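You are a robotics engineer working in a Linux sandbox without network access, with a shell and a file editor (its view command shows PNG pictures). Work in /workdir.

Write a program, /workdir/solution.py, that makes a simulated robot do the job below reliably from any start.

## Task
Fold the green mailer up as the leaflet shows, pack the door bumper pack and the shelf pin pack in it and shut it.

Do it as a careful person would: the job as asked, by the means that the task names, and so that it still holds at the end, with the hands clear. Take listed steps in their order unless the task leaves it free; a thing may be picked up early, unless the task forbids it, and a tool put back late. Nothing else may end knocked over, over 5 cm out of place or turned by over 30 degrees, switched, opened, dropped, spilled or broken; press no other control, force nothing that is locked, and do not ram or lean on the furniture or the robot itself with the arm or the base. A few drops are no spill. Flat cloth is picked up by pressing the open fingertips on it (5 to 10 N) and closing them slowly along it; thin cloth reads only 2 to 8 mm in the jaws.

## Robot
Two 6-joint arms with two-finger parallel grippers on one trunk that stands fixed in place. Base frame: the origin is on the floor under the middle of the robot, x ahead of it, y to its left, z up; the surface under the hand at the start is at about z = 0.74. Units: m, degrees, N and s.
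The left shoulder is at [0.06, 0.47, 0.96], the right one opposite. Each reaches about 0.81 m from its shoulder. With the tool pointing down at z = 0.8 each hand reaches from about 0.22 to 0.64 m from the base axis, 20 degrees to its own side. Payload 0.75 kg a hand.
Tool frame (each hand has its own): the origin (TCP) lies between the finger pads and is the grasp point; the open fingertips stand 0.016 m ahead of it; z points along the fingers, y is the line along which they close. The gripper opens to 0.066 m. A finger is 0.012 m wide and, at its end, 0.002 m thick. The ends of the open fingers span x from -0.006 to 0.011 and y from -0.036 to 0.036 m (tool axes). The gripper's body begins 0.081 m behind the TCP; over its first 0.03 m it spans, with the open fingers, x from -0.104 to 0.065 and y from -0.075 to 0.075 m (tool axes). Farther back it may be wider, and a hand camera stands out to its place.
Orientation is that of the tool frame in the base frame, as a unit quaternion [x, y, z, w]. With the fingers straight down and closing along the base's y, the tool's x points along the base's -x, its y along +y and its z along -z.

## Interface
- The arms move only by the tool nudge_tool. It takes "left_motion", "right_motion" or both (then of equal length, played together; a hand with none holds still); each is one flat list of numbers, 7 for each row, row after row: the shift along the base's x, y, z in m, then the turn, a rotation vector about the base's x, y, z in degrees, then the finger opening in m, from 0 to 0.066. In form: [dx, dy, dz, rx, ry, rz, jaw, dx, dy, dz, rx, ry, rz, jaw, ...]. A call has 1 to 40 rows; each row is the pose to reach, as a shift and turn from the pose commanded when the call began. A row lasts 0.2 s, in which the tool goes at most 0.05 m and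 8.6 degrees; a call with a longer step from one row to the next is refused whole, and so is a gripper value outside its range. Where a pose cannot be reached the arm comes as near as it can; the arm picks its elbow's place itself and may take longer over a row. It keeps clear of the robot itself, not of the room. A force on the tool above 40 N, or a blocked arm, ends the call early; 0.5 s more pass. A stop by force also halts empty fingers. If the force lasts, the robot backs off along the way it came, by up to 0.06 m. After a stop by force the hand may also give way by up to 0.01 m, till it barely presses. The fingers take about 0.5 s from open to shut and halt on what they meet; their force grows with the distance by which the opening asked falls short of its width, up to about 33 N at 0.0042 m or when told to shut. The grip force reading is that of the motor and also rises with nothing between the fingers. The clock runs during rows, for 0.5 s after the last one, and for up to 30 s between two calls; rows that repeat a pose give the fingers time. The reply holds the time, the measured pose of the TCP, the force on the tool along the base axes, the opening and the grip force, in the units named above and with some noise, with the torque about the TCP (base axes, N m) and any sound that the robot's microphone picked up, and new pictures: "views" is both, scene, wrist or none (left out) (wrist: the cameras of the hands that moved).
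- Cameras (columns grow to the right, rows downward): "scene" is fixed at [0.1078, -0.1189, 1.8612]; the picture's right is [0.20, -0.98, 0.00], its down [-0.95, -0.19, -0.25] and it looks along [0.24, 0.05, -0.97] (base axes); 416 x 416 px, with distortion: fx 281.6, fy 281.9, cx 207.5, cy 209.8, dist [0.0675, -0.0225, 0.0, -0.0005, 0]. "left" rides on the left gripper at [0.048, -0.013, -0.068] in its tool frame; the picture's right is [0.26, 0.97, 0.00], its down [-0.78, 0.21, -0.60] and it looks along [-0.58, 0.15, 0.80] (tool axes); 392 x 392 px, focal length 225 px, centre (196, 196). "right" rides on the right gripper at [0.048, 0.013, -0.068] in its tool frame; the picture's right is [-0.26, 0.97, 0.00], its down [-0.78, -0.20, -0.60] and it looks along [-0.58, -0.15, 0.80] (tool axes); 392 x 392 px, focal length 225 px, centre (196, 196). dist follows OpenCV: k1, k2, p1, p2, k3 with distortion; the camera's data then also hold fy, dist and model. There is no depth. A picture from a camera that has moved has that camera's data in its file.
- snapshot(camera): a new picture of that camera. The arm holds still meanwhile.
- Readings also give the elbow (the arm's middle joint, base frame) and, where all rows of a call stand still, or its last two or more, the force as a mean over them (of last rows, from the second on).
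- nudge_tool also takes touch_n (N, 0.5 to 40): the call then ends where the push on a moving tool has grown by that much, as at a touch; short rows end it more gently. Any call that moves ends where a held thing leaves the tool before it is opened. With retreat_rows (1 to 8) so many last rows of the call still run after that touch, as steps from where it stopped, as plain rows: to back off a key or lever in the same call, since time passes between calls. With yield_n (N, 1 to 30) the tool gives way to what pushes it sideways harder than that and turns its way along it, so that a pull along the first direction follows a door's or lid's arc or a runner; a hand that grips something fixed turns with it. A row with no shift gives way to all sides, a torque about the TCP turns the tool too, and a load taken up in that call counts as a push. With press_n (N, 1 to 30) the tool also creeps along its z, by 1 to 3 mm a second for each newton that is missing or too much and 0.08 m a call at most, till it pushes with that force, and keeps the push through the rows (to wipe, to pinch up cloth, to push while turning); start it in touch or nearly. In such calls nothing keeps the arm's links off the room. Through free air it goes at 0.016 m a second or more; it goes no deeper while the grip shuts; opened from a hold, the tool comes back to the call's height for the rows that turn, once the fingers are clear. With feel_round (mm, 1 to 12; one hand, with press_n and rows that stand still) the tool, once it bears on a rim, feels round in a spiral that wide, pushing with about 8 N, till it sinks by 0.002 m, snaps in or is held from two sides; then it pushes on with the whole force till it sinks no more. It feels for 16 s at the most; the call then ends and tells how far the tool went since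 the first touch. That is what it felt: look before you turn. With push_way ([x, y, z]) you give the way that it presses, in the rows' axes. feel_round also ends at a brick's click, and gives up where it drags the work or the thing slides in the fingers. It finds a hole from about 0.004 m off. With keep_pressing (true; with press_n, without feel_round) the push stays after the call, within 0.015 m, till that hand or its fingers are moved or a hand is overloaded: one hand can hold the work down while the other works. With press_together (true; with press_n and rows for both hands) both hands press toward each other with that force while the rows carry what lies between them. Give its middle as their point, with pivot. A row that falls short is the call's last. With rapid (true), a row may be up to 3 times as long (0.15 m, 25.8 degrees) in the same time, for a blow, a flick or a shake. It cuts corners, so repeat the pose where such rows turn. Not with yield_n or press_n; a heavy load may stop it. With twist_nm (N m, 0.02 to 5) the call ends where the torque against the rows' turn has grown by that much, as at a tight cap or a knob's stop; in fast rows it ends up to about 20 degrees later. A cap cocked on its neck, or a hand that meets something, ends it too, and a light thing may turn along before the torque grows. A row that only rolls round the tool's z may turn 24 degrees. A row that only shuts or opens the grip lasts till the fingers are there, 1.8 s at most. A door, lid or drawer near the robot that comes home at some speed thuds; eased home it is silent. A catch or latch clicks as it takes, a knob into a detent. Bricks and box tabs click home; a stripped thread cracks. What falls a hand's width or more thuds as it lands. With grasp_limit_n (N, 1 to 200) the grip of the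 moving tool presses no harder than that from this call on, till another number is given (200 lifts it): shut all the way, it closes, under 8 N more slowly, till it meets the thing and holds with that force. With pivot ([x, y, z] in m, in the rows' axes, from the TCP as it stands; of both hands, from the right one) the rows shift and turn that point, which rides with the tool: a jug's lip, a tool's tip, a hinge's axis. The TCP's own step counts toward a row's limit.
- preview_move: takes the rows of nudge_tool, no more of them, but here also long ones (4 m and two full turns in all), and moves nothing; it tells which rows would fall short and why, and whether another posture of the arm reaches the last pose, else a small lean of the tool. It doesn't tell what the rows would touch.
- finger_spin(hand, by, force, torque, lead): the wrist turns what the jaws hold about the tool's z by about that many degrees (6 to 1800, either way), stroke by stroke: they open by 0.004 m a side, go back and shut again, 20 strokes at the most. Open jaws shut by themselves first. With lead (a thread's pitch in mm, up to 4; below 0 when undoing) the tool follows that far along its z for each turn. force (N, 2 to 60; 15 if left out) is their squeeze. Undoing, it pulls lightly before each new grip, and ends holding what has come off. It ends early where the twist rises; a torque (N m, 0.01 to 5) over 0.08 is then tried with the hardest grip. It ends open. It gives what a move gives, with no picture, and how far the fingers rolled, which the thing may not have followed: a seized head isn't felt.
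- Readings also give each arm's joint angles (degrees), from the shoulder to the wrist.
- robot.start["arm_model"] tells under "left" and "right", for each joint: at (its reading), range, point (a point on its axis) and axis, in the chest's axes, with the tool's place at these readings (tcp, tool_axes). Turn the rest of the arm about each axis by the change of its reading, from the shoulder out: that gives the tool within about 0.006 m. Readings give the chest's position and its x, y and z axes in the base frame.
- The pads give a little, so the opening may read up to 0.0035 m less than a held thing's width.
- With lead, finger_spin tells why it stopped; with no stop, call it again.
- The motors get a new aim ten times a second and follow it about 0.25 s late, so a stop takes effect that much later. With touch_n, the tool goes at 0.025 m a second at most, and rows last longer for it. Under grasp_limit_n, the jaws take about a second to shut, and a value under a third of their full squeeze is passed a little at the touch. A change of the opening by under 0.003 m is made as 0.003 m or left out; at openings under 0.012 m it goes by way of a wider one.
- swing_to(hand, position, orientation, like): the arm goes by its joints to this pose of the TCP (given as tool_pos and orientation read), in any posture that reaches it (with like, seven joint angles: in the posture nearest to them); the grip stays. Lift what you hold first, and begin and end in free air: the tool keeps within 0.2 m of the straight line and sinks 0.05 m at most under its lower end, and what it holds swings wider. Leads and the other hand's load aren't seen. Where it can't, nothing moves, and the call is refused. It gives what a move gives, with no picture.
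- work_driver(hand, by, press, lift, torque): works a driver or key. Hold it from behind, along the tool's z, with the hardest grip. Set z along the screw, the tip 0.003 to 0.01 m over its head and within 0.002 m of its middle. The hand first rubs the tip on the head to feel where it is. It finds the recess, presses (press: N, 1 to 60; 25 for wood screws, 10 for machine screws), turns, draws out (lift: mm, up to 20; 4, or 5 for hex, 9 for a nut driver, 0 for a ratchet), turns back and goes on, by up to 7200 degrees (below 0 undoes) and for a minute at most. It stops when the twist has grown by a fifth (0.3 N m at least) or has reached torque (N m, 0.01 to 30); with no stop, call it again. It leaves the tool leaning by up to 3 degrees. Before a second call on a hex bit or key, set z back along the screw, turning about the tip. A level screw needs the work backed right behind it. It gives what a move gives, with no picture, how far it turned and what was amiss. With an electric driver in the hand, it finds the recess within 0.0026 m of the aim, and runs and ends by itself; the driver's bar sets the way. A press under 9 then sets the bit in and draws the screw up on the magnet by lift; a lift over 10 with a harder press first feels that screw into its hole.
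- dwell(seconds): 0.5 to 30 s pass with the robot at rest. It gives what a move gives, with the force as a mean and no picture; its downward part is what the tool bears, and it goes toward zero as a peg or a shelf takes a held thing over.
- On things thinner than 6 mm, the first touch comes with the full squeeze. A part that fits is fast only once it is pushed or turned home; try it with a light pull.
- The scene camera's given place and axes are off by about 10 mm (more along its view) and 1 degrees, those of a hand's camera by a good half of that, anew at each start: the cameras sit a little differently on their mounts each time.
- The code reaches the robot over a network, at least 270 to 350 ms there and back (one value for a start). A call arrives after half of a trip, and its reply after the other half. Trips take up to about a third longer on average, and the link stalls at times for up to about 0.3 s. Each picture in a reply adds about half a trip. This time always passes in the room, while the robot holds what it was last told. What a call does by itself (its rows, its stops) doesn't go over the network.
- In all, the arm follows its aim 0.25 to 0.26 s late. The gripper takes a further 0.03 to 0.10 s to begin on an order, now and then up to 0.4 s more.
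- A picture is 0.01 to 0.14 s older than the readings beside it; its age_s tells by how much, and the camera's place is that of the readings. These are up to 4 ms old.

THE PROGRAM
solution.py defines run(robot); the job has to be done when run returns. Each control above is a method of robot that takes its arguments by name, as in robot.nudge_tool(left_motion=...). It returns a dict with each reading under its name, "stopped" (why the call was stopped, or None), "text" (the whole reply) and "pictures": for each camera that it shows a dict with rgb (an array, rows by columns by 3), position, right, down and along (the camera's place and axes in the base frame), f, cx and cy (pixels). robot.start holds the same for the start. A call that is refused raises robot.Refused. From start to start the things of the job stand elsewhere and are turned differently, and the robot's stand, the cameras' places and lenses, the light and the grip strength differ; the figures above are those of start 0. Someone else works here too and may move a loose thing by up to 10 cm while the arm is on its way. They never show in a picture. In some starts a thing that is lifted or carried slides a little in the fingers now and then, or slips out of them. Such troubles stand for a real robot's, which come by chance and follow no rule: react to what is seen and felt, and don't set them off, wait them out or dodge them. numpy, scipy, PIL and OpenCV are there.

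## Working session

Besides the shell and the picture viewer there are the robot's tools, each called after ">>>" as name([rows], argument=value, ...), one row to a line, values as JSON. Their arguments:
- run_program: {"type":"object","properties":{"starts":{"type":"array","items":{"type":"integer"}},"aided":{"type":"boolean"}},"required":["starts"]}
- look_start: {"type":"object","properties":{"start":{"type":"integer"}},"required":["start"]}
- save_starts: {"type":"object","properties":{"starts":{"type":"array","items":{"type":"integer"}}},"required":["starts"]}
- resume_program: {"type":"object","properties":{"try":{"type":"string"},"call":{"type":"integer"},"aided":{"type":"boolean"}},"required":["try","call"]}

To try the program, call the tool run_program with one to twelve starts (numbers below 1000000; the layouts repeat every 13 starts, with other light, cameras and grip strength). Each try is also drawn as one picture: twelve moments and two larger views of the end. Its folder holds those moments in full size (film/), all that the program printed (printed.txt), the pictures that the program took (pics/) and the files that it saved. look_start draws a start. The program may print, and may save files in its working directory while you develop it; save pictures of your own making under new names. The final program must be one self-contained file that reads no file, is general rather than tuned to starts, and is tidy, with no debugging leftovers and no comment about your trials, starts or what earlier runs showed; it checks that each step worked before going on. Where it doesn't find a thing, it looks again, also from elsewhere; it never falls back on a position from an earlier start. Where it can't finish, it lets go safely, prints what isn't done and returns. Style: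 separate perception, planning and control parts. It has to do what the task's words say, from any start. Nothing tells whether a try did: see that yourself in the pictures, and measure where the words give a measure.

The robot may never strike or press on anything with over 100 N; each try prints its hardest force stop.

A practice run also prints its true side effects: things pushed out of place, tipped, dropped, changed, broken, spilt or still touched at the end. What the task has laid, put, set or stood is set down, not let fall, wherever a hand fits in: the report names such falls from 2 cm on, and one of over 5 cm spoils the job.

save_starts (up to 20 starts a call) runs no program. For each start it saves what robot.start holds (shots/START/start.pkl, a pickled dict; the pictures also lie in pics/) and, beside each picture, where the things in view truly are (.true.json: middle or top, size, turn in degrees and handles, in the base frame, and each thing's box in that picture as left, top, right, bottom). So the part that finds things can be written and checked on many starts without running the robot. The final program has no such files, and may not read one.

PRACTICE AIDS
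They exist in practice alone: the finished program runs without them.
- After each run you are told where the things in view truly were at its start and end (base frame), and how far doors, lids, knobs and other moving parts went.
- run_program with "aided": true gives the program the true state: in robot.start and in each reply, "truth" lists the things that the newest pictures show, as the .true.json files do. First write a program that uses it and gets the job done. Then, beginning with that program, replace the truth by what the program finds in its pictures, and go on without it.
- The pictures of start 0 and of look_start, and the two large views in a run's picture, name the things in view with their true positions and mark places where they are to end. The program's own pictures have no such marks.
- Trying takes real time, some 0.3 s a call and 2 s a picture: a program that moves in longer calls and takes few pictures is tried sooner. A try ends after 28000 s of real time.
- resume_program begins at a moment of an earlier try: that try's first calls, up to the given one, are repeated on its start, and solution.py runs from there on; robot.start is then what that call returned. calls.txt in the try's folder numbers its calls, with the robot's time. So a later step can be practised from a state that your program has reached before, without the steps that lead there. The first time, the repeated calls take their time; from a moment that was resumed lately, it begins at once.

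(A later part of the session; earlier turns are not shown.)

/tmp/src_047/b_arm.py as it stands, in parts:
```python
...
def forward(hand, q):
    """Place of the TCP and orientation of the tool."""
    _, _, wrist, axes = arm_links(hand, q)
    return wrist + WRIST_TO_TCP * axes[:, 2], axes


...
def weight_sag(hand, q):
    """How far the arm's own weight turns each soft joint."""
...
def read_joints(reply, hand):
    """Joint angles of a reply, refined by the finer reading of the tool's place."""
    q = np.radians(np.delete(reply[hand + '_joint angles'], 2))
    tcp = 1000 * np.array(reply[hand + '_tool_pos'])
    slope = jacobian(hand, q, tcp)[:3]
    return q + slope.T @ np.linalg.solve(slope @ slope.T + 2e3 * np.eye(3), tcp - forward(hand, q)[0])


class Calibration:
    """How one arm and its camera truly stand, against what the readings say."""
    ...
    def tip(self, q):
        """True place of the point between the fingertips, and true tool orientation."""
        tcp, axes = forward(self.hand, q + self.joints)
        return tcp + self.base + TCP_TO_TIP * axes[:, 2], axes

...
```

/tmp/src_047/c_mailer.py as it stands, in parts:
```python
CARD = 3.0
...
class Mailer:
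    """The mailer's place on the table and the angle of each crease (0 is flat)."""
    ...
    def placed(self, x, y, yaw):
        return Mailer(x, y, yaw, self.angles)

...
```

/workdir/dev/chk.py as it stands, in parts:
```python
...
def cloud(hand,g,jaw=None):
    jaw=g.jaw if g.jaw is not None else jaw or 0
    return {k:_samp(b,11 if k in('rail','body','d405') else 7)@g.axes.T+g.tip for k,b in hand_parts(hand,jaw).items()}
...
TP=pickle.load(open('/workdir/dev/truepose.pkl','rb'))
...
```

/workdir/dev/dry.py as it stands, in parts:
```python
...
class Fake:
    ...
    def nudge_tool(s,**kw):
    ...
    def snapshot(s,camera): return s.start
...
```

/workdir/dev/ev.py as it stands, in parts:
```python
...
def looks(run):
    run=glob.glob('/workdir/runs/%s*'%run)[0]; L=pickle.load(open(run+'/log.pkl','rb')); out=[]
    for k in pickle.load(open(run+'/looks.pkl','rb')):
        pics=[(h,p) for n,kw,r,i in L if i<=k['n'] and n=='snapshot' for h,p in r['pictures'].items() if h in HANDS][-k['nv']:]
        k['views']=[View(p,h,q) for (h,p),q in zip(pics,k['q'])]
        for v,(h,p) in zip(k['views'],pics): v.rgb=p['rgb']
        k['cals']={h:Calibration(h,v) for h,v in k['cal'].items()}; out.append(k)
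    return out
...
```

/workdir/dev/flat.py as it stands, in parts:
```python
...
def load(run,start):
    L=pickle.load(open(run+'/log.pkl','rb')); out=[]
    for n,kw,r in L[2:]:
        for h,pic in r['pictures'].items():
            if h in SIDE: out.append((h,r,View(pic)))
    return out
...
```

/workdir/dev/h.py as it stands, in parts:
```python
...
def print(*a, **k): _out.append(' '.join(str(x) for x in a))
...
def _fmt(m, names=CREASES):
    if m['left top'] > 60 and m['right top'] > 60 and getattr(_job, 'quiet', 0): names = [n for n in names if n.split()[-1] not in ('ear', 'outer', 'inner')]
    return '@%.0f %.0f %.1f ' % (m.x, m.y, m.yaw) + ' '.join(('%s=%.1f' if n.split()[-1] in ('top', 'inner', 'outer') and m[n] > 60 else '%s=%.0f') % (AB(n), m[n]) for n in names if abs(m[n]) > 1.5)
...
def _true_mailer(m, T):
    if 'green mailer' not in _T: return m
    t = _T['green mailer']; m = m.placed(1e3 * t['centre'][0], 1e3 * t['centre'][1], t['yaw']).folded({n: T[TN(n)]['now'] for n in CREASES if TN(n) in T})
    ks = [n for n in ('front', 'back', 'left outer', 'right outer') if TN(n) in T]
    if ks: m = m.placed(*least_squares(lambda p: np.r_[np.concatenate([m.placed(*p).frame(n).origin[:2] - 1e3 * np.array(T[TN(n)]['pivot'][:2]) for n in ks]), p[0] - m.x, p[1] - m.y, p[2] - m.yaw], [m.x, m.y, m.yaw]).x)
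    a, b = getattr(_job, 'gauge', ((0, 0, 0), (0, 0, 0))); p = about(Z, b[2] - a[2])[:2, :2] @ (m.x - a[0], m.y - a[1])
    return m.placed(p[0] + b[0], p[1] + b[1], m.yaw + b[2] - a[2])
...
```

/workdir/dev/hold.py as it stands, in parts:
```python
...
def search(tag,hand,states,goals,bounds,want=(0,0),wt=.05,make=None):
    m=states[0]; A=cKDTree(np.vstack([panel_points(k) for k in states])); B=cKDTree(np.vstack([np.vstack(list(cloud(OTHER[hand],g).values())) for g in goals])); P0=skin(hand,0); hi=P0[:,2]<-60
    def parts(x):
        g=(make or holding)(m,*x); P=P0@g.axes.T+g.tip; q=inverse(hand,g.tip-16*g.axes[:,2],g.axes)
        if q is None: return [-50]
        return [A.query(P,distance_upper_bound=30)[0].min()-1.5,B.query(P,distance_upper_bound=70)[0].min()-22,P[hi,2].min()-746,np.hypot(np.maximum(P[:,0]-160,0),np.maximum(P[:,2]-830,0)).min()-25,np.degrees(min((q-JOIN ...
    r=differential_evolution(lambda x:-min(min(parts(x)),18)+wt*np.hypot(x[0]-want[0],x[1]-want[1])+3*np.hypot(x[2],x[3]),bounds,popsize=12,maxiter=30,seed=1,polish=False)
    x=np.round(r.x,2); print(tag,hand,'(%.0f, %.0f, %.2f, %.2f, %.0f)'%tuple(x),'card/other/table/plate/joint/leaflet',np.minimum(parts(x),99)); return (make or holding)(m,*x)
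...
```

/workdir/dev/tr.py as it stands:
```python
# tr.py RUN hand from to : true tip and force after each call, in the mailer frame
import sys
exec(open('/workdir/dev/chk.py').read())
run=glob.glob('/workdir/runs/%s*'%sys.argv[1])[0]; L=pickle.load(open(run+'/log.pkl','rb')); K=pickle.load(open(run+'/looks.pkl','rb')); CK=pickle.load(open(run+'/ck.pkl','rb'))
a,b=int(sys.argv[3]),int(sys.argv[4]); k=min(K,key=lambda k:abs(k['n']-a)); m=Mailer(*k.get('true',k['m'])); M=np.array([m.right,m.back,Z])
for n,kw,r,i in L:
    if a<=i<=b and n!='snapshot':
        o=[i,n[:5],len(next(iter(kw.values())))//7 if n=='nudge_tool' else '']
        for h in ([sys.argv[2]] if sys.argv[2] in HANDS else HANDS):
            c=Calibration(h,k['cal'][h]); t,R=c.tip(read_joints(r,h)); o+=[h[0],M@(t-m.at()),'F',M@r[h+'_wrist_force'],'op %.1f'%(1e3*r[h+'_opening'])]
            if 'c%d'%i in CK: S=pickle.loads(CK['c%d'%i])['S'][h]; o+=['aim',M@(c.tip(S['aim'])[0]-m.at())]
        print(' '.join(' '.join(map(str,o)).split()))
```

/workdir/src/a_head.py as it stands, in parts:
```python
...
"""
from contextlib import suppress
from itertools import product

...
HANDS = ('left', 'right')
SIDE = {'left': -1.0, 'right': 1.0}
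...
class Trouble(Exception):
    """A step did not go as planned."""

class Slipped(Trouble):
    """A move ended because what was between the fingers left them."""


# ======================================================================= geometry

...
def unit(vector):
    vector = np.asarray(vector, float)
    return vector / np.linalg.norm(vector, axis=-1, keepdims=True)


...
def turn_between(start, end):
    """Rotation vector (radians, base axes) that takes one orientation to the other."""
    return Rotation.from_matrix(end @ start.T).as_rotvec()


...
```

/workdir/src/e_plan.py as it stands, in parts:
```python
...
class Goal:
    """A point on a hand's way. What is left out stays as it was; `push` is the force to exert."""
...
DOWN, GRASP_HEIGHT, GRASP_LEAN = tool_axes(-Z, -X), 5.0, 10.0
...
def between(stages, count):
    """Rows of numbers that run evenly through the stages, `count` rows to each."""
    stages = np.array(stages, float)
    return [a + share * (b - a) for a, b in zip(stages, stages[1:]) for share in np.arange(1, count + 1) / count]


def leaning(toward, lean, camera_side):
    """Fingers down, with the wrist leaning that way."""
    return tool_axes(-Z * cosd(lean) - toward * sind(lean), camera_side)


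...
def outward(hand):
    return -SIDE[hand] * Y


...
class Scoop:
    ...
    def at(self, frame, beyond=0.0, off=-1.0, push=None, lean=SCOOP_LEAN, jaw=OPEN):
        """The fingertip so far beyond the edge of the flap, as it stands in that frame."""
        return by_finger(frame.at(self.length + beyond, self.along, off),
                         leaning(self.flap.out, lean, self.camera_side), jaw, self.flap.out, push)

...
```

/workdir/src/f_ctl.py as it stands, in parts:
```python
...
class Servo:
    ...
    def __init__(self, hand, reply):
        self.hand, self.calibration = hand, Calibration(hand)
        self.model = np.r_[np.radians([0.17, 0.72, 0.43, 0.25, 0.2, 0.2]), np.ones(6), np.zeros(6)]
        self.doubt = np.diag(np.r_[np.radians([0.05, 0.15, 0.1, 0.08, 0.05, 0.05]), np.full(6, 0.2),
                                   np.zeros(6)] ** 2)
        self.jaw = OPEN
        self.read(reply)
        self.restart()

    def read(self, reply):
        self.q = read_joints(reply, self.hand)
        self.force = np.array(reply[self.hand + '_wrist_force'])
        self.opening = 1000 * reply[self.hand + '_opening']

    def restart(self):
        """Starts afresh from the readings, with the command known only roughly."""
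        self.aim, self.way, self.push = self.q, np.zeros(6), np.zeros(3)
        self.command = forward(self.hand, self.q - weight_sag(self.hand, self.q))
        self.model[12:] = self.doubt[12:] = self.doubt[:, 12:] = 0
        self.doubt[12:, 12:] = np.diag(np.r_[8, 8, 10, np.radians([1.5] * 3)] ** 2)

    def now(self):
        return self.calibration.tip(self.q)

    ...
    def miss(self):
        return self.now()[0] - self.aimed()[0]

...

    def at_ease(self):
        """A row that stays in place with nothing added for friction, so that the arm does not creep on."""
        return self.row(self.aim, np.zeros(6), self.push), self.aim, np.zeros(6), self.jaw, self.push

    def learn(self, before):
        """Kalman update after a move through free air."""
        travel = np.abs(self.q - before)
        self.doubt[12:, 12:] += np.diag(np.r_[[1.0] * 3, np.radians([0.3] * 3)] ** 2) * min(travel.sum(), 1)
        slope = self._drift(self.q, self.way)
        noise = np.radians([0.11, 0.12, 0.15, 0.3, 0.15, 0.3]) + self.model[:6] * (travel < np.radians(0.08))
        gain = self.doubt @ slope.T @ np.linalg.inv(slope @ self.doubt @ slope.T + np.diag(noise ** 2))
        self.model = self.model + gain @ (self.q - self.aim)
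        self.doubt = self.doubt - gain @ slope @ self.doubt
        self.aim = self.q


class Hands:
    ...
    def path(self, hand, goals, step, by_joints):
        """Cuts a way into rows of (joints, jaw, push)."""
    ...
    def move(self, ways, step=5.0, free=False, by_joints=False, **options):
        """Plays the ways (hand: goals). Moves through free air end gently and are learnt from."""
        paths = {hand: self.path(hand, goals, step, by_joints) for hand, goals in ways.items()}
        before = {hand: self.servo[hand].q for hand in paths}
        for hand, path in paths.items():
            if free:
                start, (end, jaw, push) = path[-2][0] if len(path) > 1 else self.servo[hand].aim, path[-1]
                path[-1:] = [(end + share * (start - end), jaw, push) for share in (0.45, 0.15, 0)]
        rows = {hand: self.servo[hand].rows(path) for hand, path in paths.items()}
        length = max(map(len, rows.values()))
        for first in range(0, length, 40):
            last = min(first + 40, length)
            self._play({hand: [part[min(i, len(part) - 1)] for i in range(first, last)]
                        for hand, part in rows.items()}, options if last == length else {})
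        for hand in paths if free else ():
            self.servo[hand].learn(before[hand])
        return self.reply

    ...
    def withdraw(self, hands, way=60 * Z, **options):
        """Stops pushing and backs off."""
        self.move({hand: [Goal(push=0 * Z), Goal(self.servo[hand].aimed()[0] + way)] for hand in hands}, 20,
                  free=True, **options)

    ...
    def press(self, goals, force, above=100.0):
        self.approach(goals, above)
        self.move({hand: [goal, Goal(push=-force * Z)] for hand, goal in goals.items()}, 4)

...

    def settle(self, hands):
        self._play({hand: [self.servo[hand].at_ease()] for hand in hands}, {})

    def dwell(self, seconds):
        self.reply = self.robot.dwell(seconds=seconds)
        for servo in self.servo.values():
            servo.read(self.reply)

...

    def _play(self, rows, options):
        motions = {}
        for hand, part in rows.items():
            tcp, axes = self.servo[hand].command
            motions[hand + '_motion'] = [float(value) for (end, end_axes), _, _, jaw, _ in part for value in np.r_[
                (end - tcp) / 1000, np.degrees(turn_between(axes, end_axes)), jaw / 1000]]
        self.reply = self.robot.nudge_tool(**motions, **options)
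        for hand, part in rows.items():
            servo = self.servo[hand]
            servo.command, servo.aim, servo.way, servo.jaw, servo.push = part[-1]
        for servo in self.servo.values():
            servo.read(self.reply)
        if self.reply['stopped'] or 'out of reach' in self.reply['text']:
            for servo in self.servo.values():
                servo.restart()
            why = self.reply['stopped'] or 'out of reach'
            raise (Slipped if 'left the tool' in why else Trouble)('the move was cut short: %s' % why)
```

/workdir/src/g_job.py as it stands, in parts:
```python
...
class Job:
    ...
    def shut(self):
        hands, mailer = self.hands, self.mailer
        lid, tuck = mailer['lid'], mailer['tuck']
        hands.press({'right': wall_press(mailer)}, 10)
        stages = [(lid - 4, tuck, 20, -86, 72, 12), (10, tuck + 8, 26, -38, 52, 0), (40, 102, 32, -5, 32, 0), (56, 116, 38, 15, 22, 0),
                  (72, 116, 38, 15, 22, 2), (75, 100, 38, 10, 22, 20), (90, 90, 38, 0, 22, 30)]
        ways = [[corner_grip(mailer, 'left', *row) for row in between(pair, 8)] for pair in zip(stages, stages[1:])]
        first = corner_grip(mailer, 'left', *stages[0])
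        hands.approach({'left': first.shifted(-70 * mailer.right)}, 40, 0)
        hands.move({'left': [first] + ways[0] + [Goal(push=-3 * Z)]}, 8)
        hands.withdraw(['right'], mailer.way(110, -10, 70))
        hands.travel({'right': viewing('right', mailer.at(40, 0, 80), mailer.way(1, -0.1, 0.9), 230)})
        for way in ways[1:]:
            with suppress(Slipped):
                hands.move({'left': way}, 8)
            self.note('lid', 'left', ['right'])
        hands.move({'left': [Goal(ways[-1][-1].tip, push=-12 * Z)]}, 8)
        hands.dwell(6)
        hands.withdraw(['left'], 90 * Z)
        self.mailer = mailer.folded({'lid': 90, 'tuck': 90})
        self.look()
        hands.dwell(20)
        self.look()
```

```bash
cd /workdir && python3 dev/tr.py 048_start13 both 74 92; echo; python3 dev/tr.py 048_start15 both 96 132 | cut -c1-190; echo;  python3 dev/tr.py 048_start16 both 44 50; python3 - <<'E'
import pickle
for s in (13,16):
    L=pickle.load(open(f'/workdir/runs/048_start{s}/log.pkl','rb'))
    print(L[-1][2]['text'][:900])
E
```

```text
74 nudge 26 l [-21.3 28. 104.6] F [-2.8 -2.6 0.9] op 0.0 aim [-21.3 28. 104.6] r [139.8 -61.5 274. ] F [-2. 2.6 0.5] op 65.5 aim [139.2 -61.6 272.6]
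75 nudge 6 l [-20.7 28.4 28.9] F [-2.4 -2.5 1.7] op 0.0 aim [-20.7 28.4 28.9] r [139.8 -61.4 274.4] F [-1.3 1.4 -0.7] op 65.5 aim [139.2 -61.6 272.6]
76 nudge 5 l [-21. 28.4 9.1] F [-2.3 -2.3 2.2] op 0.0 aim [-21. 28.4 9.1] r [139.6 -61.4 274.8] F [-1.3 2. 0.1] op 65.5 aim [139.2 -61.6 272.6]
77 nudge 9 l [-19.8 29.7 5.1] F [-0.1 0.7 25.2] op 0.0 aim [-21. 28. 3.] r [139.7 -61.4 275.2] F [-1.9 1.9 0.4] op 65.5 aim [139.2 -61.6 272.6]
78 nudge 26 l [-19.8 29.7 5. ] F [-0.7 -1.1 26.8] op 0.0 aim [-21. 28. 3.] r [ 29. -97.7 96.5] F [ 4. -3.3 0.3] op 65.5 aim [ 29. -97.7 96.5]
79 nudge 5 l [-19.8 29.7 5. ] F [-1.3 -0.1 27.2] op 0.0 aim [-21. 28. 3.] r [ 30.6 -98.9 44.9] F [ 1. -0.9 1.9] op 65.5 aim [ 30.6 -98.9 44.9]
80 nudge 5 l [-19.8 29.8 5. ] F [-0.3 -1. 27. ] op 0.0 r [ 29.7 -98.6 27.5] F [ 3. -3.5 0.8] op 65.5
82 nudge 5 l [-19.8 29.8 5. ] F [-1. 0.1 26.5] op 0.0 aim [-21. 28. 3.] r [ 31. -97.2 12.3] F [-0.8 0.6 0.9] op 65.5 aim [ 31. -97.2 12.3]
83 nudge 6 l [-19.9 29.8 5. ] F [-0.6 0.2 26. ] op 0.0 aim [-21. 28. 3.] r [ 30.4 -96.4 7.1] F [-3.2 1.7 6.5] op 65.5 aim [ 31.5 -97.8 6.2]
84 nudge 10 l [-19.8 29.8 4.9] F [ 0.9 4.8 26.6] op 0.0 aim [-21. 28. 3.] r [ 31.2 -93.1 7.2] F [ 2.8 -10.6 0.7] op 66.0 aim [ 31.5 -92.8 6.2]
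85 nudge 15 l [-19.8 29.8 4.9] F [-0.7 5. 27.7] op 0.0 aim [-21. 28. 3.] r [ 33. -97. 26.4] F [ 3.8 -2.8 1. ] op 65.5 aim [ 31.5 -97.8 26.2]
86 nudge 2 l [-19.9 29.7 5.1] F [ 0.4 -0.9 26. ] op 0.0 r [ 32.5 -97.2 26.4] F [ 4.4 -3.8 0.4] op 65.5
88 nudge 30 l [-20.5 29.3 6.1] F [-1.4 -1. 0.6] op 0.0 r [ 33.1 -10.7 36.9] F [-3.1 1.1 5.4] op 31.0

96 nudge 5 l [-119.8 0. 9.6] F [-1.5 -1.8 1.4] op 0.0 aim [-119.8 0. 9.6] r [118.7 -14.9 10.7] F [ 1.7 -2.2 1.1] op 0.0 aim [118.7 -14.9 10.7]
97 nudge 4 l [-119.9 0.4 4.1] F [ 0.4 -0.1 5.6] op 0.0 aim [-120. -0. 3.] r [119. -14.7 4.6] F [ 0.7 -1.4 8.8] op 0.0 aim [120. -15. 3.]
98 nudge 19 l [-84.4 -56.6 4.2] F [-1.5 1.2 6.6] op 0.0 aim [-82.5 -61.8 3. ] r [ 151.9 -119.5 5. ] F [-0.6 4.4 4.6] op 0.0 aim [ 148.5 -128.9 3. ]
99 nudge 2 l [-84.3 -59.2 4.1] F [-0.2 4.6 4.5] op 0.0 aim [-80.5 -66.9 3. ] r [ 151.8 -128.5 4.8] F [0. 5.5 4. ] op 0.0 aim [ 145. -138.2 3. ]
100 nudge 9 l [-81.1 -66.2 101.7] F [ 0.6 0.4 -3.6] op 0.0 aim [-81.1 -66.2 101.7] r [ 146.1 -136.9 102.2] F [-0.9 0.6 -2. ] op 0.0 aim [ 146.1 -136.9 102.2]
101 nudge 15 l [-121.7 -94.8 269.9] F [ 1.6 1. -1.5] op 65.5 r [ 173.4 -162. 268.9] F [-0.9 0.7 -0.9] op 66.0
104 nudge 15 l [-97.2 -47.6 104.6] F [-0.6 0.1 1.4] op 0.0 aim [-97.2 -47.6 104.6] r [142.8 -70.3 101.6] F [ 1.8 -3.2 0.6] op 0.0 aim [142.8 -70.3 101.6]
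105 nudge 6 l [-97.6 -49.4 25.1] F [-0.5 -0.3 2. ] op 0.0 aim [-97.6 -49.4 25.1] r [142.9 -69.8 27.7] F [0.1 0.6 1.5] op 0.0 aim [142.9 -69.8 27.7]
106 nudge 5 l [-96.7 -45.9 9.7] F [-2. -1.5 1.9] op 0.0 aim [-96.7 -45.9 9.7] r [141.8 -69.1 8.9] F [ 2.1 -2.1 1. ] op 0.0 aim [141.8 -69.1 8.9]
107 nudge 4 l [-96.2 -46.8 4.3] F [ 0.1 -0.3 5.6] op 0.0 aim [-96.5 -47.2 3. ] r [142. -69.2 4.7] F [ 0.3 -0.4 6.3] op 0.0 aim [142.4 -69.5 3. ]
108 nudge 7 l [-90.3 -47.7 3.8] F [-10.6 1.7 18.1] op 0.0 aim [-82.5 -61.8 3. ] r [ 156.4 -107.9 4.7] F [-1. 5.7 4.1] op 0.0 aim [ 151.7 -114.2 3. ]
109 nudge 4 l [-78.4 -64.7 4.2] F [-0.7 3.9 4.6] op 0.0 aim [-74.6 -75.8 3. ] r [ 156. -111.7 4.8] F [1.7 5.7 5.3] op 0.0 aim [ 147.1 -120.6 3. ]
110 nudge 9 l [-74.6 -75.6 102.4] F [ 0.7 0.7 -2.6] op 0.0 aim [-74.6 -75.6 102.4] r [ 147.3 -119.6 102.8] F [-0.1 0.6 -2.4] op 0.0 aim [ 147.3 -119.6 102.8]
111 nudge 16 l [-121.9 -94.8 269.3] F [ 1.4 0.6 -2.8] op 65.8 r [ 173.1 -160.7 271.2] F [-1.4 0.7 -1.8] op 65.8
114 nudge 15 l [-90. -51.3 102.9] F [0.6 0.2 1.3] op 0.0 aim [-90. -51.3 102.9] r [147.7 -79.3 101.8] F [ 0.8 -1.5 1.2] op 0.0 aim [147.7 -79.3 101.8]
115 nudge 6 l [-90.9 -52.3 27.9] F [0.9 0.5 1.6] op 0.0 aim [-90.9 -52.3 27.9] r [148. -81.2 25.6] F [ 0.9 -0.2 0.9] op 0.0 aim [148. -81.2 25.6]
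116 nudge 5 l [-90.7 -52.5 10.4] F [-0.6 -1. 1.8] op 0.0 aim [-90.7 -52.5 10.4] r [147.2 -80.4 8.3] F [ 1.5 -2.1 1.7] op 0.0 aim [147.2 -80.4 8.3]
117 nudge 4 l [-90.9 -52.5 4.2] F [-0.3 0.3 4.7] op 0.0 aim [-90.8 -52.6 3. ] r [147.2 -79.7 4.9] F [-1.7 1.1 7.3] op 0.0 aim [147.6 -80. 3. ]
118 nudge 7 l [-88.9 -53. 3.8] F [-10.7 -0.9 19.7] op 0.0 aim [-82.5 -61.8 3. ] r [ 157.5 -108.6 4.8] F [-1.2 6.1 2.5] op 0.0 aim [ 151.7 -114.2 3. ]
119 nudge 3 l [-87.6 -52.8 3.8] F [-16.5 1. 25.3] op 0.0 aim [-76. -70.6 3. ] r [ 156.9 -111.3 4.7] F [2.1 4.5 5.1] op 0.0 aim [ 146. -119.8 3. ]
120 nudge 9 l [-76.3 -71.4 102.1] F [ 0.2 -0.7 -2.9] op 0.0 aim [-76.3 -71.4 102.1] r [ 146.4 -119.2 104.4] F [-1.2 1.8 -2.9] op 0.0 aim [ 146.4 -119.2 104.4]
121 nudge 16 l [-122.5 -93.5 269.3] F [ 0.8 0. -2.1] op 65.8 r [ 173.7 -162.4 270.6] F [-0.9 1. -1.8] op 66.0
124 nudge 15 l [-88. -53.5 102.4] F [-0.6 -0.1 1.7] op 0.0 aim [-88. -53.5 102.4] r [148.4 -82.7 104.2] F [ 0.8 -0.8 0.5] op 0.0 aim [148.4 -82.7 104.2]
125 nudge 6 l [-89.6 -53.3 26.9] F [ 0.4 -0.5 1.4] op 0.0 aim [-89.6 -53.3 26.9] r [148.3 -84.5 26.8] F [-0.4 0.2 1.1] op 0.0 aim [148.3 -84.5 26.8]
126 nudge 5 l [-89. -53. 9.] F [-2.2 0.6 0.6] op 0.0 aim [-89. -53. 9.] r [149.7 -85.5 9.1] F [-0.2 0.6 2. ] op 0.0 aim [149.7 -85.5 9.1]
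127 nudge 4 l [-88.7 -53.2 4. ] F [-0.2 0.2 4.5] op 0.0 aim [-88.7 -53.2 3. ] r [148.5 -84.7 4.8] F [-0.4 1.1 4.2] op 0.0 aim [149.2 -85.1 3. ]
128 nudge 7 l [-85.8 -54.8 4. ] F [-2.4 2.6 10.3] op 0.0 aim [-82.5 -61.8 3. ] r [ 155.4 -107.3 4.7] F [-1.7 4.8 4.1] op 0.0 aim [ 151.7 -114.2 3. ]
129 nudge 2 l [-84.1 -59.1 4.3] F [-0.7 5.1 4. ] op 0.0 aim [-79.1 -68.7 3. ] r [ 155.9 -112. 4.5] F [1.3 4.6 5.9] op 0.0 aim [ 148.1 -121.1 3. ]
130 nudge 9 l [-79.2 -68.8 102.3] F [ 0.8 -0.5 -2.9] op 0.0 aim [-79.2 -68.8 102.3] r [ 147.7 -121.5 103.3] F [-1.1 0. -2.7] op 0.0 aim [ 147.7 -121.5 103.3]
131 nudge 15 l [-123.1 -95.4 269.5] F [ 0.5 -0.1 -2.1] op 65.8 r [ 175. -161.5 269.5] F [-1. 0.9 -1.7] op 66.0

44 nudge 18 l [-118.7 31.3 105.9] F [-1.9 -1.2 0.4] op 0.0 aim [-118.7 31.3 105.9] r [119.7 -31.5 101.3] F [-0.5 0.5 1.9] op 0.0 aim [119.7 -31.5 101.3]
45 nudge 6 l [-120.3 29.4 28.4] F [0.5 0.2 1.5] op 0.0 aim [-120.3 29.4 28.4] r [120.4 -31. 27. ] F [-0.3 -0.2 1.3] op 0.0 aim [120.4 -31. 27. ]
46 nudge 5 l [-119.4 28.9 8.1] F [-3.6 -2.1 2.1] op 0.0 aim [-119.4 28.9 8.1] r [120.5 -29.7 8.2] F [ 0.1 -1.7 2.1] op 0.0 aim [120.5 -29.7 8.2]
47 nudge 4 l [-118.9 29.3 4.6] F [-0.2 -1.1 6.1] op 0.0 aim [-120. 30. 3.] r [119.6 -28.6 3.9] F [-0.8 -0.2 3.4] op 0.0 aim [120. -30. 3.]
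48 nudge 19 l [-278.6 68.3 6.2] F [ 0.6 0.7 -0.3] op 0.0 r [-38.3 32.4 3.3] F [-4.2 4.5 1.9] op 0.0
time: 236.8
left_tool_pos: [0.4349, 0.1228, 0.7514]
left_orientation: [-0.672, 0.673, -0.186, -0.245]
left_wrist_force: [-1.3, 1.2, 0.6]
left_ft_torque: [-0.03, 0.1, -0.04]
left_opening: 0.0
left_grip_force: 0.2
left_joint angles: [30.6, 44.1, 0.0, 93.3, 54.8, 41.5, 78.4]
left_elbow: [0.2758, 0.3418, 1.1341]
right_tool_pos: [0.4054, 0.0493, 0.7897]
right_orientation: [0.737, -0.645, 0.12, -0.162]
right_wrist_force: [0.4, 3.3, 5.4]
right_ft_torque: [-0.17, 0.18, -0.02]
right_opening: 0.031
right_grip_force: 0.0
right_joint angles: [61.9, 57.8, 0.0, 50.8, -20.9, 57.7, -26.6]
right_elbow: [0.1941, -0.2181, 1.0689]
right joints allow a turn about the tool's z of: [200.0, -140.0]
chest position: [-0.0, -0.0, 0.9599]
chest axes: [[1.0, 0.0, 0.0001], [0.0, 1.0, 0.0001], [-0.0001, -0.0001, 1.0]]
stops so far: 1, the hardest at 40 N
stopped in row 30 (left hand): the force on the tool passed its 
time: 150.9
left_tool_pos: [0.345, 0.2091, 0.7615]
left_orientation: [-0.021, 0.979, -0.201, -0.033]
left_wrist_force: [0.8, -0.5, -0.3]
left_ft_torque: [0.0, -0.06, 0.04]
left_opening: 0.0
left_grip_force: 0.1
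left_joint angles: [31.5, 27.2, 0.0, 121.1, 46.5, 30.4, -6.5]
left_elbow: [0.2221, 0.371, 1.2]
right_tool_pos: [0.3475, -0.0473, 0.7571]
right_orientation: [0.018, 0.983, 0.183, -0.013]
right_wrist_force: [3.8, 4.8, 1.9]
right_ft_torque: [-0.01, 0.02, 0.07]
right_opening: 0.0
right_grip_force: 20.5
right_joint angles: [50.3, 40.2, 0.0, 93.6, 26.7, 33.2, 31.5]
right_elbow: [0.2131, -0.2859, 1.151]
left joints allow a turn about the tool's z of: [170.0, -180.0]
right joints allow a turn about the tool's z of: [140.0, -200.0]
chest position: [0.0, -0.0, 0.96]
chest axes: [[1.0, 0.0, 0.0], [0.0, 1.0, -0.0001], [0.0, 0.0001, 1.0]]
stops so far: 1, the hardest at 40 N
stopped in row 17 
```

```bash
cd /workdir && cat > /tmp/a.py <<'E'
exec(open('/workdir/dev/chk.py').read())
from scipy.spatial import cKDTree
for s in (13,15,18,19):
    run=f'/workdir/runs/048_start{s}'; L=pickle.load(open(run+'/log.pkl','rb')); K=pickle.load(open(run+'/looks.pkl','rb'))
    i0=next(i for i,(n,kw,r,k) in enumerate(L) if n=='nudge_tool' and 'right_motion' in kw and 'left_motion' not in kw and abs(kw['right_motion'][-1]-.032)<.001)
    k=min(K,key=lambda k:abs(k['n']-i0)); m=Mailer(*k['true']); M=np.array([m.right,m.back,Z])
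    for n,kw,r,i in L[i0-2:i0+4]:
        if n=='snapshot': continue
        G={h:Goal(*Calibration(h,k['cal'][h]).tip(read_joints(r,h)),1e3*r[h+'_opening']) for h in HANDS}
        A,B=cloud('left',G['left']),cloud('right',G['right'])
        d=min((cKDTree(P).query(Q)[0].min(),a,b) for a,P in A.items() for b,Q in B.items())
        print(s,i,n[:5],'L',M@(G['left'].tip-m.at()),'F',M@r['left_wrist_force'],'R',M@(G['right'].tip-m.at()),M@r['right_wrist_force'],'%.0f %s %s'%d)
    print(L[i0][2]['stopped'])
L=pickle.load(open('/workdir/runs/048_start18/log.pkl','rb')); print([ (i,r['stopped']) for n,kw,r,i in L if r.get('stopped')], [k for k in L[-1][2]])
for i,p in (TP.items() if isinstance(TP,dict) else enumerate(TP)): print(i,np.round(p,3) if not isinstance(p,dict) else p)
E
python3 /tmp/a.py | cut -c1-420; ls runs/048_start13 runs/048_start13/film
```

```text
13 86 nudge L [-20.9  29.4   5.1] F [ 0.4 -0.9 26. ] R [ 31.1 -97.7  26.4] [ 4.4 -3.8  0.4] 84 rail d405
13 88 nudge L [-21.5  28.9   6.1] F [-1.4 -1.   0.6] R [ 31.9 -11.2  36.9] [-3.1  1.1  5.4] 45 rail d405
stopped in row 30 (left hand): the force on the tool passed its limit at 40 N (the readings are from after the stop); the commanded pose is now the measured one
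15 82 nudge L [-20.9  29.6   4.8] F [ 0.3  1.2 25.7] R [ 28.8 -97.7  26.9] [ 4.3 -3.2  0.9] 84 rail d405
15 84 nudge L [-21.   29.9   4.6] F [ 0.5  1.8 23.5] R [ 29.5 -11.6  37.7] [ 10.  -13.9  19.4] 46 rail d405
15 85 nudge L [-21.   29.8   4.6] F [-0.1 -0.2 26.1] R [29.8 -9.3 34.4] [ 3.5 -7.7 10.5] 42 rail d405
15 86 nudge L [-20.9  29.8   4.6] F [-0.5  1.  25.4] R [29.6 -8.7 33. ] [ 4.4 -6.7  9.7] 42 rail d405
15 87 dwell L [-20.9  29.8   4.7] F [-0.3  1.2 26.1] R [29.6 -8.5 32.6] [ 2.2 -5.6  9.1] 41 rail d405
None
18 92 nudge L [-20.9  28.5   4.7] F [-0.4  0.4 25.1] R [ 30.  -98.3  26.7] [ 4.4 -2.9  0.2] 84 rail d405
18 94 nudge L [-21.1  28.7   4.8] F [ 1.7  0.6 23.8] R [ 31.3 -11.8  36.3] [ 11.4 -15.7  18.9] 45 rail d405
18 95 nudge L [-21.1  28.7   4.8] F [-1.9  0.4 27. ] R [31.2 -9.7 33.3] [ 3.6 -7.  11. ] 42 rail d405
18 96 nudge L [-21.1  28.7   4.8] F [-0.7 -1.1 26.9] R [31.4 -9.  31.8] [ 4.7 -7.7  9.2] 41 rail d405
18 97 dwell L [-21.1  28.7   4.8] F [-1.1 -0.1 27. ] R [31.4 -8.6 31.4] [ 3.  -6.7  8.1] 40 rail d405
None
19 92 nudge L [-21.3  28.8   6.5] F [-1.2 -1.7 29.3] R [ 30.2 -98.3  26.3] [ 4.4 -2.8  0.7] 83 rail d405
19 94 nudge L [-21.5  29.1   6.3] F [ 1.2  0.1 26.3] R [ 32.4 -11.2  35.9] [ 12.2 -14.2  18.2] 43 rail d405
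19 95 nudge L [-21.4  29.1   6.4] F [-2.9 -1.3 28.8] R [32.2 -9.1 32.9] [ 7.8 -9.9 10.1] 40 rail d405
19 96 nudge L [-21.4  29.1   6.4] F [-2.4 -0.7 28.5] R [32.6 -8.1 30.7] [ 8.2 -9.7 10.2] 38 rail d405
19 97 dwell L [-21.5  29.1   6.4] F [-1.3 -0.5 28. ] R [32.4 -7.5 29.8] [ 5.5 -6.5  8.6] 37 rail d405
None
[(342, 'stopped in row 2 (left hand): the held thing left the tool; the commanded pose is now the measured one')] ['stopped', 'text', 'time', 'left_tool_pos', 'left_orientation', 'left_wrist_force', 'left_ft_torque', 'left_opening', 'left_grip_force', 'left_joint angles', 'left_elbow', 'right_tool_pos', 'right_orientation', 'right_wrist_force', 'right_ft_torque', 'right_opening', 'right_grip_force', 'right_joint angl
0 [355.4  27.7 -65.6]
1 [ 270.8   39.3 -100.9]
2 [390.9 169.  -58.5]
3 [319.8 -81.2 -80.8]
4 [333.7  37.9 -94.4]
5 [368.9 166.4 -80.9]
6 [ 291.4  -11.2 -105.6]
7 [292.1  18.8 -62.2]
8 [ 277.9  -66.1 -101.4]
9 [ 320.4    9.1 -112.1]
10 [ 309.9   55.2 -120.8]
11 [309.6  30.8 -72.6]
12 [407.4  -3.6 -31.8]
runs/048_start13:
calls.txt
ck.pkl
film
film.png
log.pkl
looks.pkl
out.txt
pics
printed.txt
solution.py

runs/048_start13/film:
00_0s.png
01_14s.png
02_35s.png
03_53s.png
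04_71s.png
05_108s.png
06_120s.png
07_143s.png
08_159s.png
09_178s.png
10_213s.png
11_237s.png
```

```bash
cd /workdir && python3 - <<'E'
from PIL import Image
im=Image.open('runs/048_start13/film.png'); print(im.size)
w,h=im.size
im.crop((0,int(h*0.55),w,h)).save('v/m.png')
E
tail -12 runs/048_start13/printed.txt | cut -c1-300; tail -3 runs/048_start13/calls.txt | cut -c1-300
```

```text
(1280, 1000)
86 229.1 s nudge_tool
87 229.4 s snapshot
88 236.8 s nudge_tool
```

View /workdir/v/m.png

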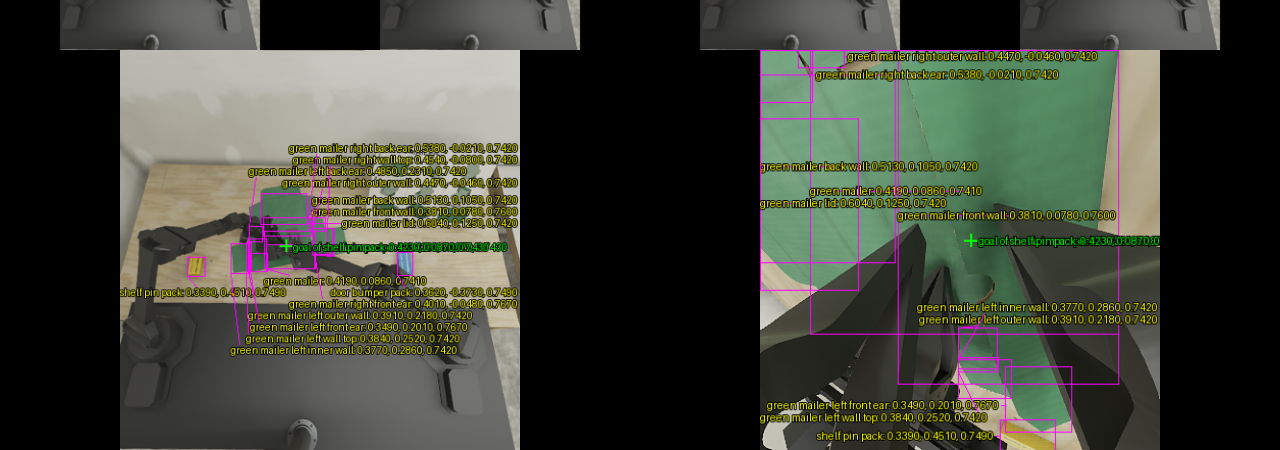

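```bash
cd /workdir && python3 - <<'E'
import re
p='src/f_ctl.py'; s=open(p).read()
s=s.replace('''        self.read(reply)
        self.restart()

    def read''','''        self.read(reply)
        self.restart(self.q - weight_sag(hand, self.q))

    def read''')
s=s.replace('''    def restart(self):
        """Starts afresh from the readings, with the command known only roughly."""
        self.aim, self.way, self.push = self.q, np.zeros(6), np.zeros(3)
        self.command = forward(self.hand, self.q - weight_sag(self.hand, self.q))
''','''    def restart(self, commanded):
        """Starts afresh from the readings, with the commanded joint angles known only roughly."""
        self.aim, self.way, self.push = self.q, np.zeros(6), np.zeros(3)
        self.command = forward(self.hand, commanded)
''')
old=s[s.index("        rows = {hand: self.servo[hand].rows(path) for hand, path in paths.items()}"):s.index("        for hand in paths if free else ():")]
s=s.replace(old,'''        self._follow(paths, options)
''')
old=s[s.index("    def settle(self, hands):"):s.index("    def dwell(self")]
s=s.replace(old,'')
old=s[s.index("    def at_ease(self):"):s.index("    def learn(self")]
s=s.replace(old,'')
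old=s[s.index("    def _play(self, rows, options):"):]
s=s.replace(old,'''    def _follow(self, paths, options, tries=3):
        """Plays the paths. A stop for which no moving hand's force is to blame slackens both hands: they take up
        their loads again and go on."""
        holds = {hand: (servo.aim, servo.jaw, servo.push) for hand, servo in self.servo.items()
                 if hand not in paths and servo.push.any()}
        rows = {hand: self.servo[hand].rows(path) for hand, path in paths.items()}
        length = max(map(len, rows.values()))
        for first in range(0, length, 40):
            last = min(first + 40, length)
            why = self._play({hand: [part[min(i, len(part) - 1)] for i in range(first, last)]
                              for hand, part in rows.items()}, options if last == length else {})
            if why:
                break
        else:
            return
        stop = re.search(r'row (\\d+) \\((\\w+) hand\\)', why)
        if not (tries and stop and ('left the tool' in why or stop[2] in holds)):
            raise Trouble('a move was cut short: %s' % why)
        if holds:
            self._follow({hand: [(q, jaw, share * push) for share in (0.2, 0.4, 0.6, 0.8, 0.9)]
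                          for hand, (q, jaw, push) in holds.items()}, {}, 0)
        done = max(first + int(stop[1]) - 2, 0)
        self._follow({hand: path[min(done, len(path) - 1):] for hand, path in paths.items()}, options, tries - 1)

    def _play(self, rows, options):
        """One call of the robot. Gives the reason if it ended early."""
        motions = {}
        for hand, part in rows.items():
            tcp, axes = self.servo[hand].command
            motions[hand + '_motion'] = [float(value) for (end, end_axes), _, _, jaw, _ in part for value in np.r_[
                (end - tcp) / 1000, np.degrees(turn_between(axes, end_axes)), jaw / 1000]]
        try:
            self.reply = self.robot.nudge_tool(**motions, **options)
        except self.robot.Refused as refusal:
            raise Trouble('a move was refused: %s' % refusal)
        for hand, part in rows.items():
            servo = self.servo[hand]
            servo.command, servo.aim, servo.way, servo.jaw, servo.push = part[-1]
        why = self.reply['stopped'] or 'out of reach' * ('out of reach' in self.reply['text'])
        for hand, servo in self.servo.items():
            servo.read(self.reply)
            if self.reply['stopped']:
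                servo.restart(servo.q)
            elif why and hand in rows:
                servo.restart(servo.q - weight_sag(hand, servo.q))
        return why
''')
open(p,'w').write(s)
p='src/a_head.py'; s=open(p).read()
s=s.replace('''class Slipped(Trouble):
    """A move ended because what was between the fingers left them."""


''','').replace('from contextlib import suppress\n','import re\nfrom contextlib import suppress\n')
open(p,'w').write(s)
p='src/g_job.py'; s=open(p).read()
s=s.replace('''            with suppress(Slipped):
                hands.move({'left': way}, 8)
''','''            hands.move({'left': way}, 8)
''')
open(p,'w').write(s)
E
grep -n "settle\|at_ease\|Slipped\|restart" src/*.py dev/h.py dev/dry.py; cat dev/e21.py | head -12; cat dev/dry.py | cut -c1-220
cat > dev/e22.py <<'E'

def _exp(s):
    hands = s.hands; P, Q = (405, 70, -80), (345, 15, -90)
    def up(hand, d): return DOWN
    variants = [('out22', lambda h, d: leaning(outward(h), 22, -X), 0, 8), ('upright', up, 0, 8), ('open', up, 66, 8),
                ('leanx', lambda h, d: leaning(X * np.sign(d[0]), 12, -X), 0, 8), ('up15', up, 0, 15)]
    for name, axes, jaw, N in variants:
        for place in (Q, P):
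            m0 = s.mailer; route = [m0] + [m0.placed(*r) for r in between([(m0.x, m0.y, m0.yaw), place], 8)]
            ways = {}
            for h in HANDS:
                spots = [m.at(128 * SIDE[h], 0, CARD) for m in route]; d = unit(spots[-1] - spots[0])
                ways[h] = [Goal(p, axes(h, d), jaw, N * (0.55 * d - Z) if i else None) for i, p in enumerate(spots)]
            hands.press({h: w[0] for h, w in ways.items()}, N)
            t0 = {h: hands[h].now()[0] for h in HANDS}; f0 = [hands[h].force[2] for h in HANDS]
            hands.move({h: w[1:] for h, w in ways.items()}, 8)
            t1 = {h: hands[h].now()[0] for h in HANDS}; f1 = [hands[h].force for h in HANDS]; miss = [hands[h].miss() for h in HANDS]
            hands.withdraw(HANDS, 60 * Z)
            if hands.robot.dry: s.mailer = route[-1]; continue
            hands.robot.snapshot(camera='scene'); m1 = s.mailer = _true_mailer(m0, _T)
            slip = [np.linalg.norm(((t1[h] - t0[h]) - (m1.at(128 * SIDE[h]) - m0.at(128 * SIDE[h])))[:2]) for h in HANDS]
            print(name, _fmt(m1), 'moved', np.array([np.linalg.norm(t1[h] - t0[h]) for h in HANDS]), 'slip', np.array(slip), 'Fz0', f0, 'F', *f1, 'miss', *miss)
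Job.steps = lambda s: [('x', lambda: _exp(s))] * 20
E
python3 dev/build.py 3 3 048_start15 true x=dev/e22.py && python3 dev/dry.py 5 | tail -5
```

```text
src/f_ctl.py:15:        self.restart(self.q - weight_sag(hand, self.q))
src/f_ctl.py:22:    def restart(self, commanded):
src/f_ctl.py:206:                servo.restart(servo.q)
src/f_ctl.py:208:                servo.restart(servo.q - weight_sag(hand, servo.q))
src/g_job.py:208:        """Presses an ear of the front wall and one of the back wall down, until both walls have settled upright."""

def _exp(self):
    hands = self.hands
    mailer = self.mailer = _true_mailer(self.mailer, _T)
    grip = lambda *row: corner_grip(mailer, 'left', *row)
    try:
        hands.move({'left': [grip(*row) for row in between([(54, 116, 38, 15, 22, 2), (72, 114, 38, 15, 22, 6)], 9)]}, 8)
    except Trouble as e:
        print(e)
    self.note('in', 'left', HANDS)
    hands.move({'left': [grip(*row) for row in between([(72, 114, 38, 15, 22, 6), (75, 100, 38, 10, 22, 20), (83, 90, 38, 5, 22, 30)], 6)]}, 8)
    self.note('83', 'left', HANDS)
# dry run: a robot with play that checks the rows and the clearances; eyes return what is expected
import sys,pickle,numpy as np
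from scipy.spatial import cKDTree
from scipy.spatial.transform import Rotation as Rot
g={}; exec(compile(open('/workdir/solution.py').read(),'solution.py','exec'),g)
c={}; exec(open('/workdir/dev/chk.py').read(),c); H=('left','right'); N=int(sys.argv[1]) if len(sys.argv)>1 else 4
SK={}
def skin(h,jaw):
    k=(h,round(jaw/4)*4)
    if k not in SK:
        out,names=[],[]
        for n,b in c['hand_parts'](h,k[1]).items():
            m=7 if n in('rail','body','d405','fing+','fing-') else 3; t=np.linspace(0,1,m); e=sum((x.ravel()%1==0)*1 for x in np.meshgrid(t,t,t)); P=c['_samp'](b,m)[e>=2]; out.append(P); names+=[n.strip('+-')]*len(P)
        SK[k]=np.vstack(out),np.array(names)
    return SK[k]
class Fake:
    class Refused(Exception): pass
    dry=True
    def __init__(s,n):
        s.start=pickle.load(open(f'/workdir/shots/{n}/start.pkl','rb')); s.r=dict(s.start); s.n=0
    def attach(s,j):
        s.goal={}; pl=j.hands._play
        def play(rows,o): s.rows=rows; pl(rows,o)
        j.hands._play=play
        s.j=j; s.q={h:j.hands[h].q for h in H}; s.p={}; s.R={}; s.jaw={h:j.hands[h].jaw for h in H}
        for h in H: s.p[h],s.R[h]=j.hands[h].command; s.put(h)
        s.off={h:j.hands[h].model[12:].copy() for h in H}
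    def put(s,h):
        q=s.q[h]; p,R=g['forward'](h,q); s.r[h+'_tool_pos']=list(p/1e3); s.r[h+'_joint angles']=list(np.insert(np.degrees(q),2,0)); s.r[h+'_opening']=s.jaw[h]/1e3
    def check(s,W):
        P={}; m=s.j.mailer; m=getattr(s.j,'shape',None) or m
        def w(k,d,lim):
            if d<lim: W[k]=min(W.get(k,99),d)
        for h in H:
            tip,R=s.j.hands[h].calibration.tip(s.goal[h]); S,nm=skin(h,s.jaw[h]); A=P[h]=S@R.T+tip; hi=~np.isin(nm,['tip','fing'])
            w(h[0]+'/table',A[hi,2].min()-740,10); w(h[0]+'/PLATE',np.hypot(np.maximum(A[:,0]-160,0),np.maximum(A[:,2]-830,0)).min(),24)
            z=A[:,1]<-40
            if z.any(): w(h[0]+'/LEAFLET',(520+.5*(A[z,2]-740)-A[z,0]).min(),0)
            w(h[0]+'/elbow',np.degrees(s.q[h][2]),28); w(h[0]+'/roll',180-np.degrees(np.abs(s.q[h][[3,5]]).max()),20)
            if m is not None and A[:,2].min()<1010:
                for n in g['PANELS']:
                    if n=='base' or m.corners(n)[:,2].max()<748: continue
                    d=c['pdist'](m,n,A); i=np.where(hi,d-6,d).argmin(); w('%s.%s/%s'%(h[0],nm[i],g['AB'](n)),d[i],10 if hi[i] else 3)
        w('HANDS',cKDTree(P['left']).query(P['right'],distance_upper_bound=60)[0].min(),30)
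    def nudge_tool(s,**kw):
        s.r=dict(s.r); s.n+=1; D=np.radians([.17,.72,.43,.25,.2,.2]); M={h:np.array(kw[h+'_motion']).reshape(-1,7) for h in H if h+'_motion' in kw}; W={}; end={}
        for h,m in M.items():
            mm=np.r_[np.zeros((1,7)),m]; dd=np.linalg.norm(np.diff(mm[:,:3],axis=0),axis=1).max(); assert dd<=.05,dd; assert 0<=m[:,6].min() and m[:,6].max()<=.066,m[:,6]
            rr=Rot.from_rotvec(mm[:,3:6],degrees=True); a=np.degrees((rr[1:]*rr[:-1].inv()).magnitude()).max(); assert a<=8.6,a
        for i in range(len(m)):
            for h,m in M.items():
                p=s.p[h]+1e3*m[i,:3]; R=Rot.from_rotvec(m[i,3:6],degrees=True).as_matrix()@s.R[h]; end[h]=p,R
                q=g['inverse'](h,p+s.off[h][:3],R@g['turn'](s.off[h][3:]),s.q[h]); q=q+g['weight_sag'](h,q); sv=s.j.hands[h]
                s.q[h]=np.clip(s.q[h],q-D,q+D); s.jaw[h]=1e3*m[i,6]
            for h in H: s.goal[h]=s.rows[h][i][1] if h in M else s.j.hands[h].aim
            if i%2==0 or i==len(m)-1: s.check(W)
        for h in M:
            s.p[h],s.R[h]=end[h]; s.put(h)
            if s.jaw[h]==0 and kw.get('grasp_limit_n',200)<200: s.held=h
            if s.jaw[h]>0 and getattr(s,'held',0)==h: s.held=None
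            if getattr(s,'held',0)==h: s.r[h+'_opening']=(44 if h=='left' else 49)/1e3
        if W and set(W)!=getattr(s,'W',0):
            s.W=set(W)
            import traceback; fr=[f for f in traceback.extract_stack() if f.filename=='solution.py' and (hasattr(g['Job'],f.name) or f.name=='_exp')]
            g['print']('  ',s.n,'>'.join(f.name for f in fr),fr[-1].line[:50] if fr[-1].line else '','::',' '.join('%s %.0f'%kv for kv in W.items()))
        s.r['time']+=.2*len(m)+.9; s.r['text']=''; s.r['stopped']=None
        return s.r
    def snapshot(s,camera): return s.start
    def dwell(s,seconds): s.r['time']+=seconds; return s.r
f=Fake(N); T={t['name']:t for t in __import__('json').load(open(f'/workdir/shots/{N}/pics/000_scene.true.json'))} if 0 else None
g['View']=lambda *a:None
g['find_blank']=lambda *a:g['Mailer'](*c['TP'][N])
g['calibrate']=lambda v,m:({h:g['Calibration'](h) for h in H},m,0,0)
g['find_pack']=lambda name,*a,**k:f.j.packs.get(name) or g['Pack'](name,*((400,-295,30) if name[0]=='d' else (365,353,100)))
def fake_track(views,cals,m,unknown=(),drift=4):
    for grp in unknown:
        m=m.folded({n:(10 if n.split()[-1] in('top','inner') else 20) for n in grp if abs(m[n])<1 and n not in ('back','lid') and 'outer' not in n})
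    return m,dict.fromkeys(g['CREASES'],1.)
g['track']=fake_track
g['run'](f); print('\n'.join(l[-420:] if 'File' in l else l[:210] for l in g['_out'])); print('dry',f.n,'calls',round(f.r['time']),'s')
resume 048_start15 call 63
== step 3 x call 63 t 0
== end call 123 t 155
dry 60 calls 155 s
```

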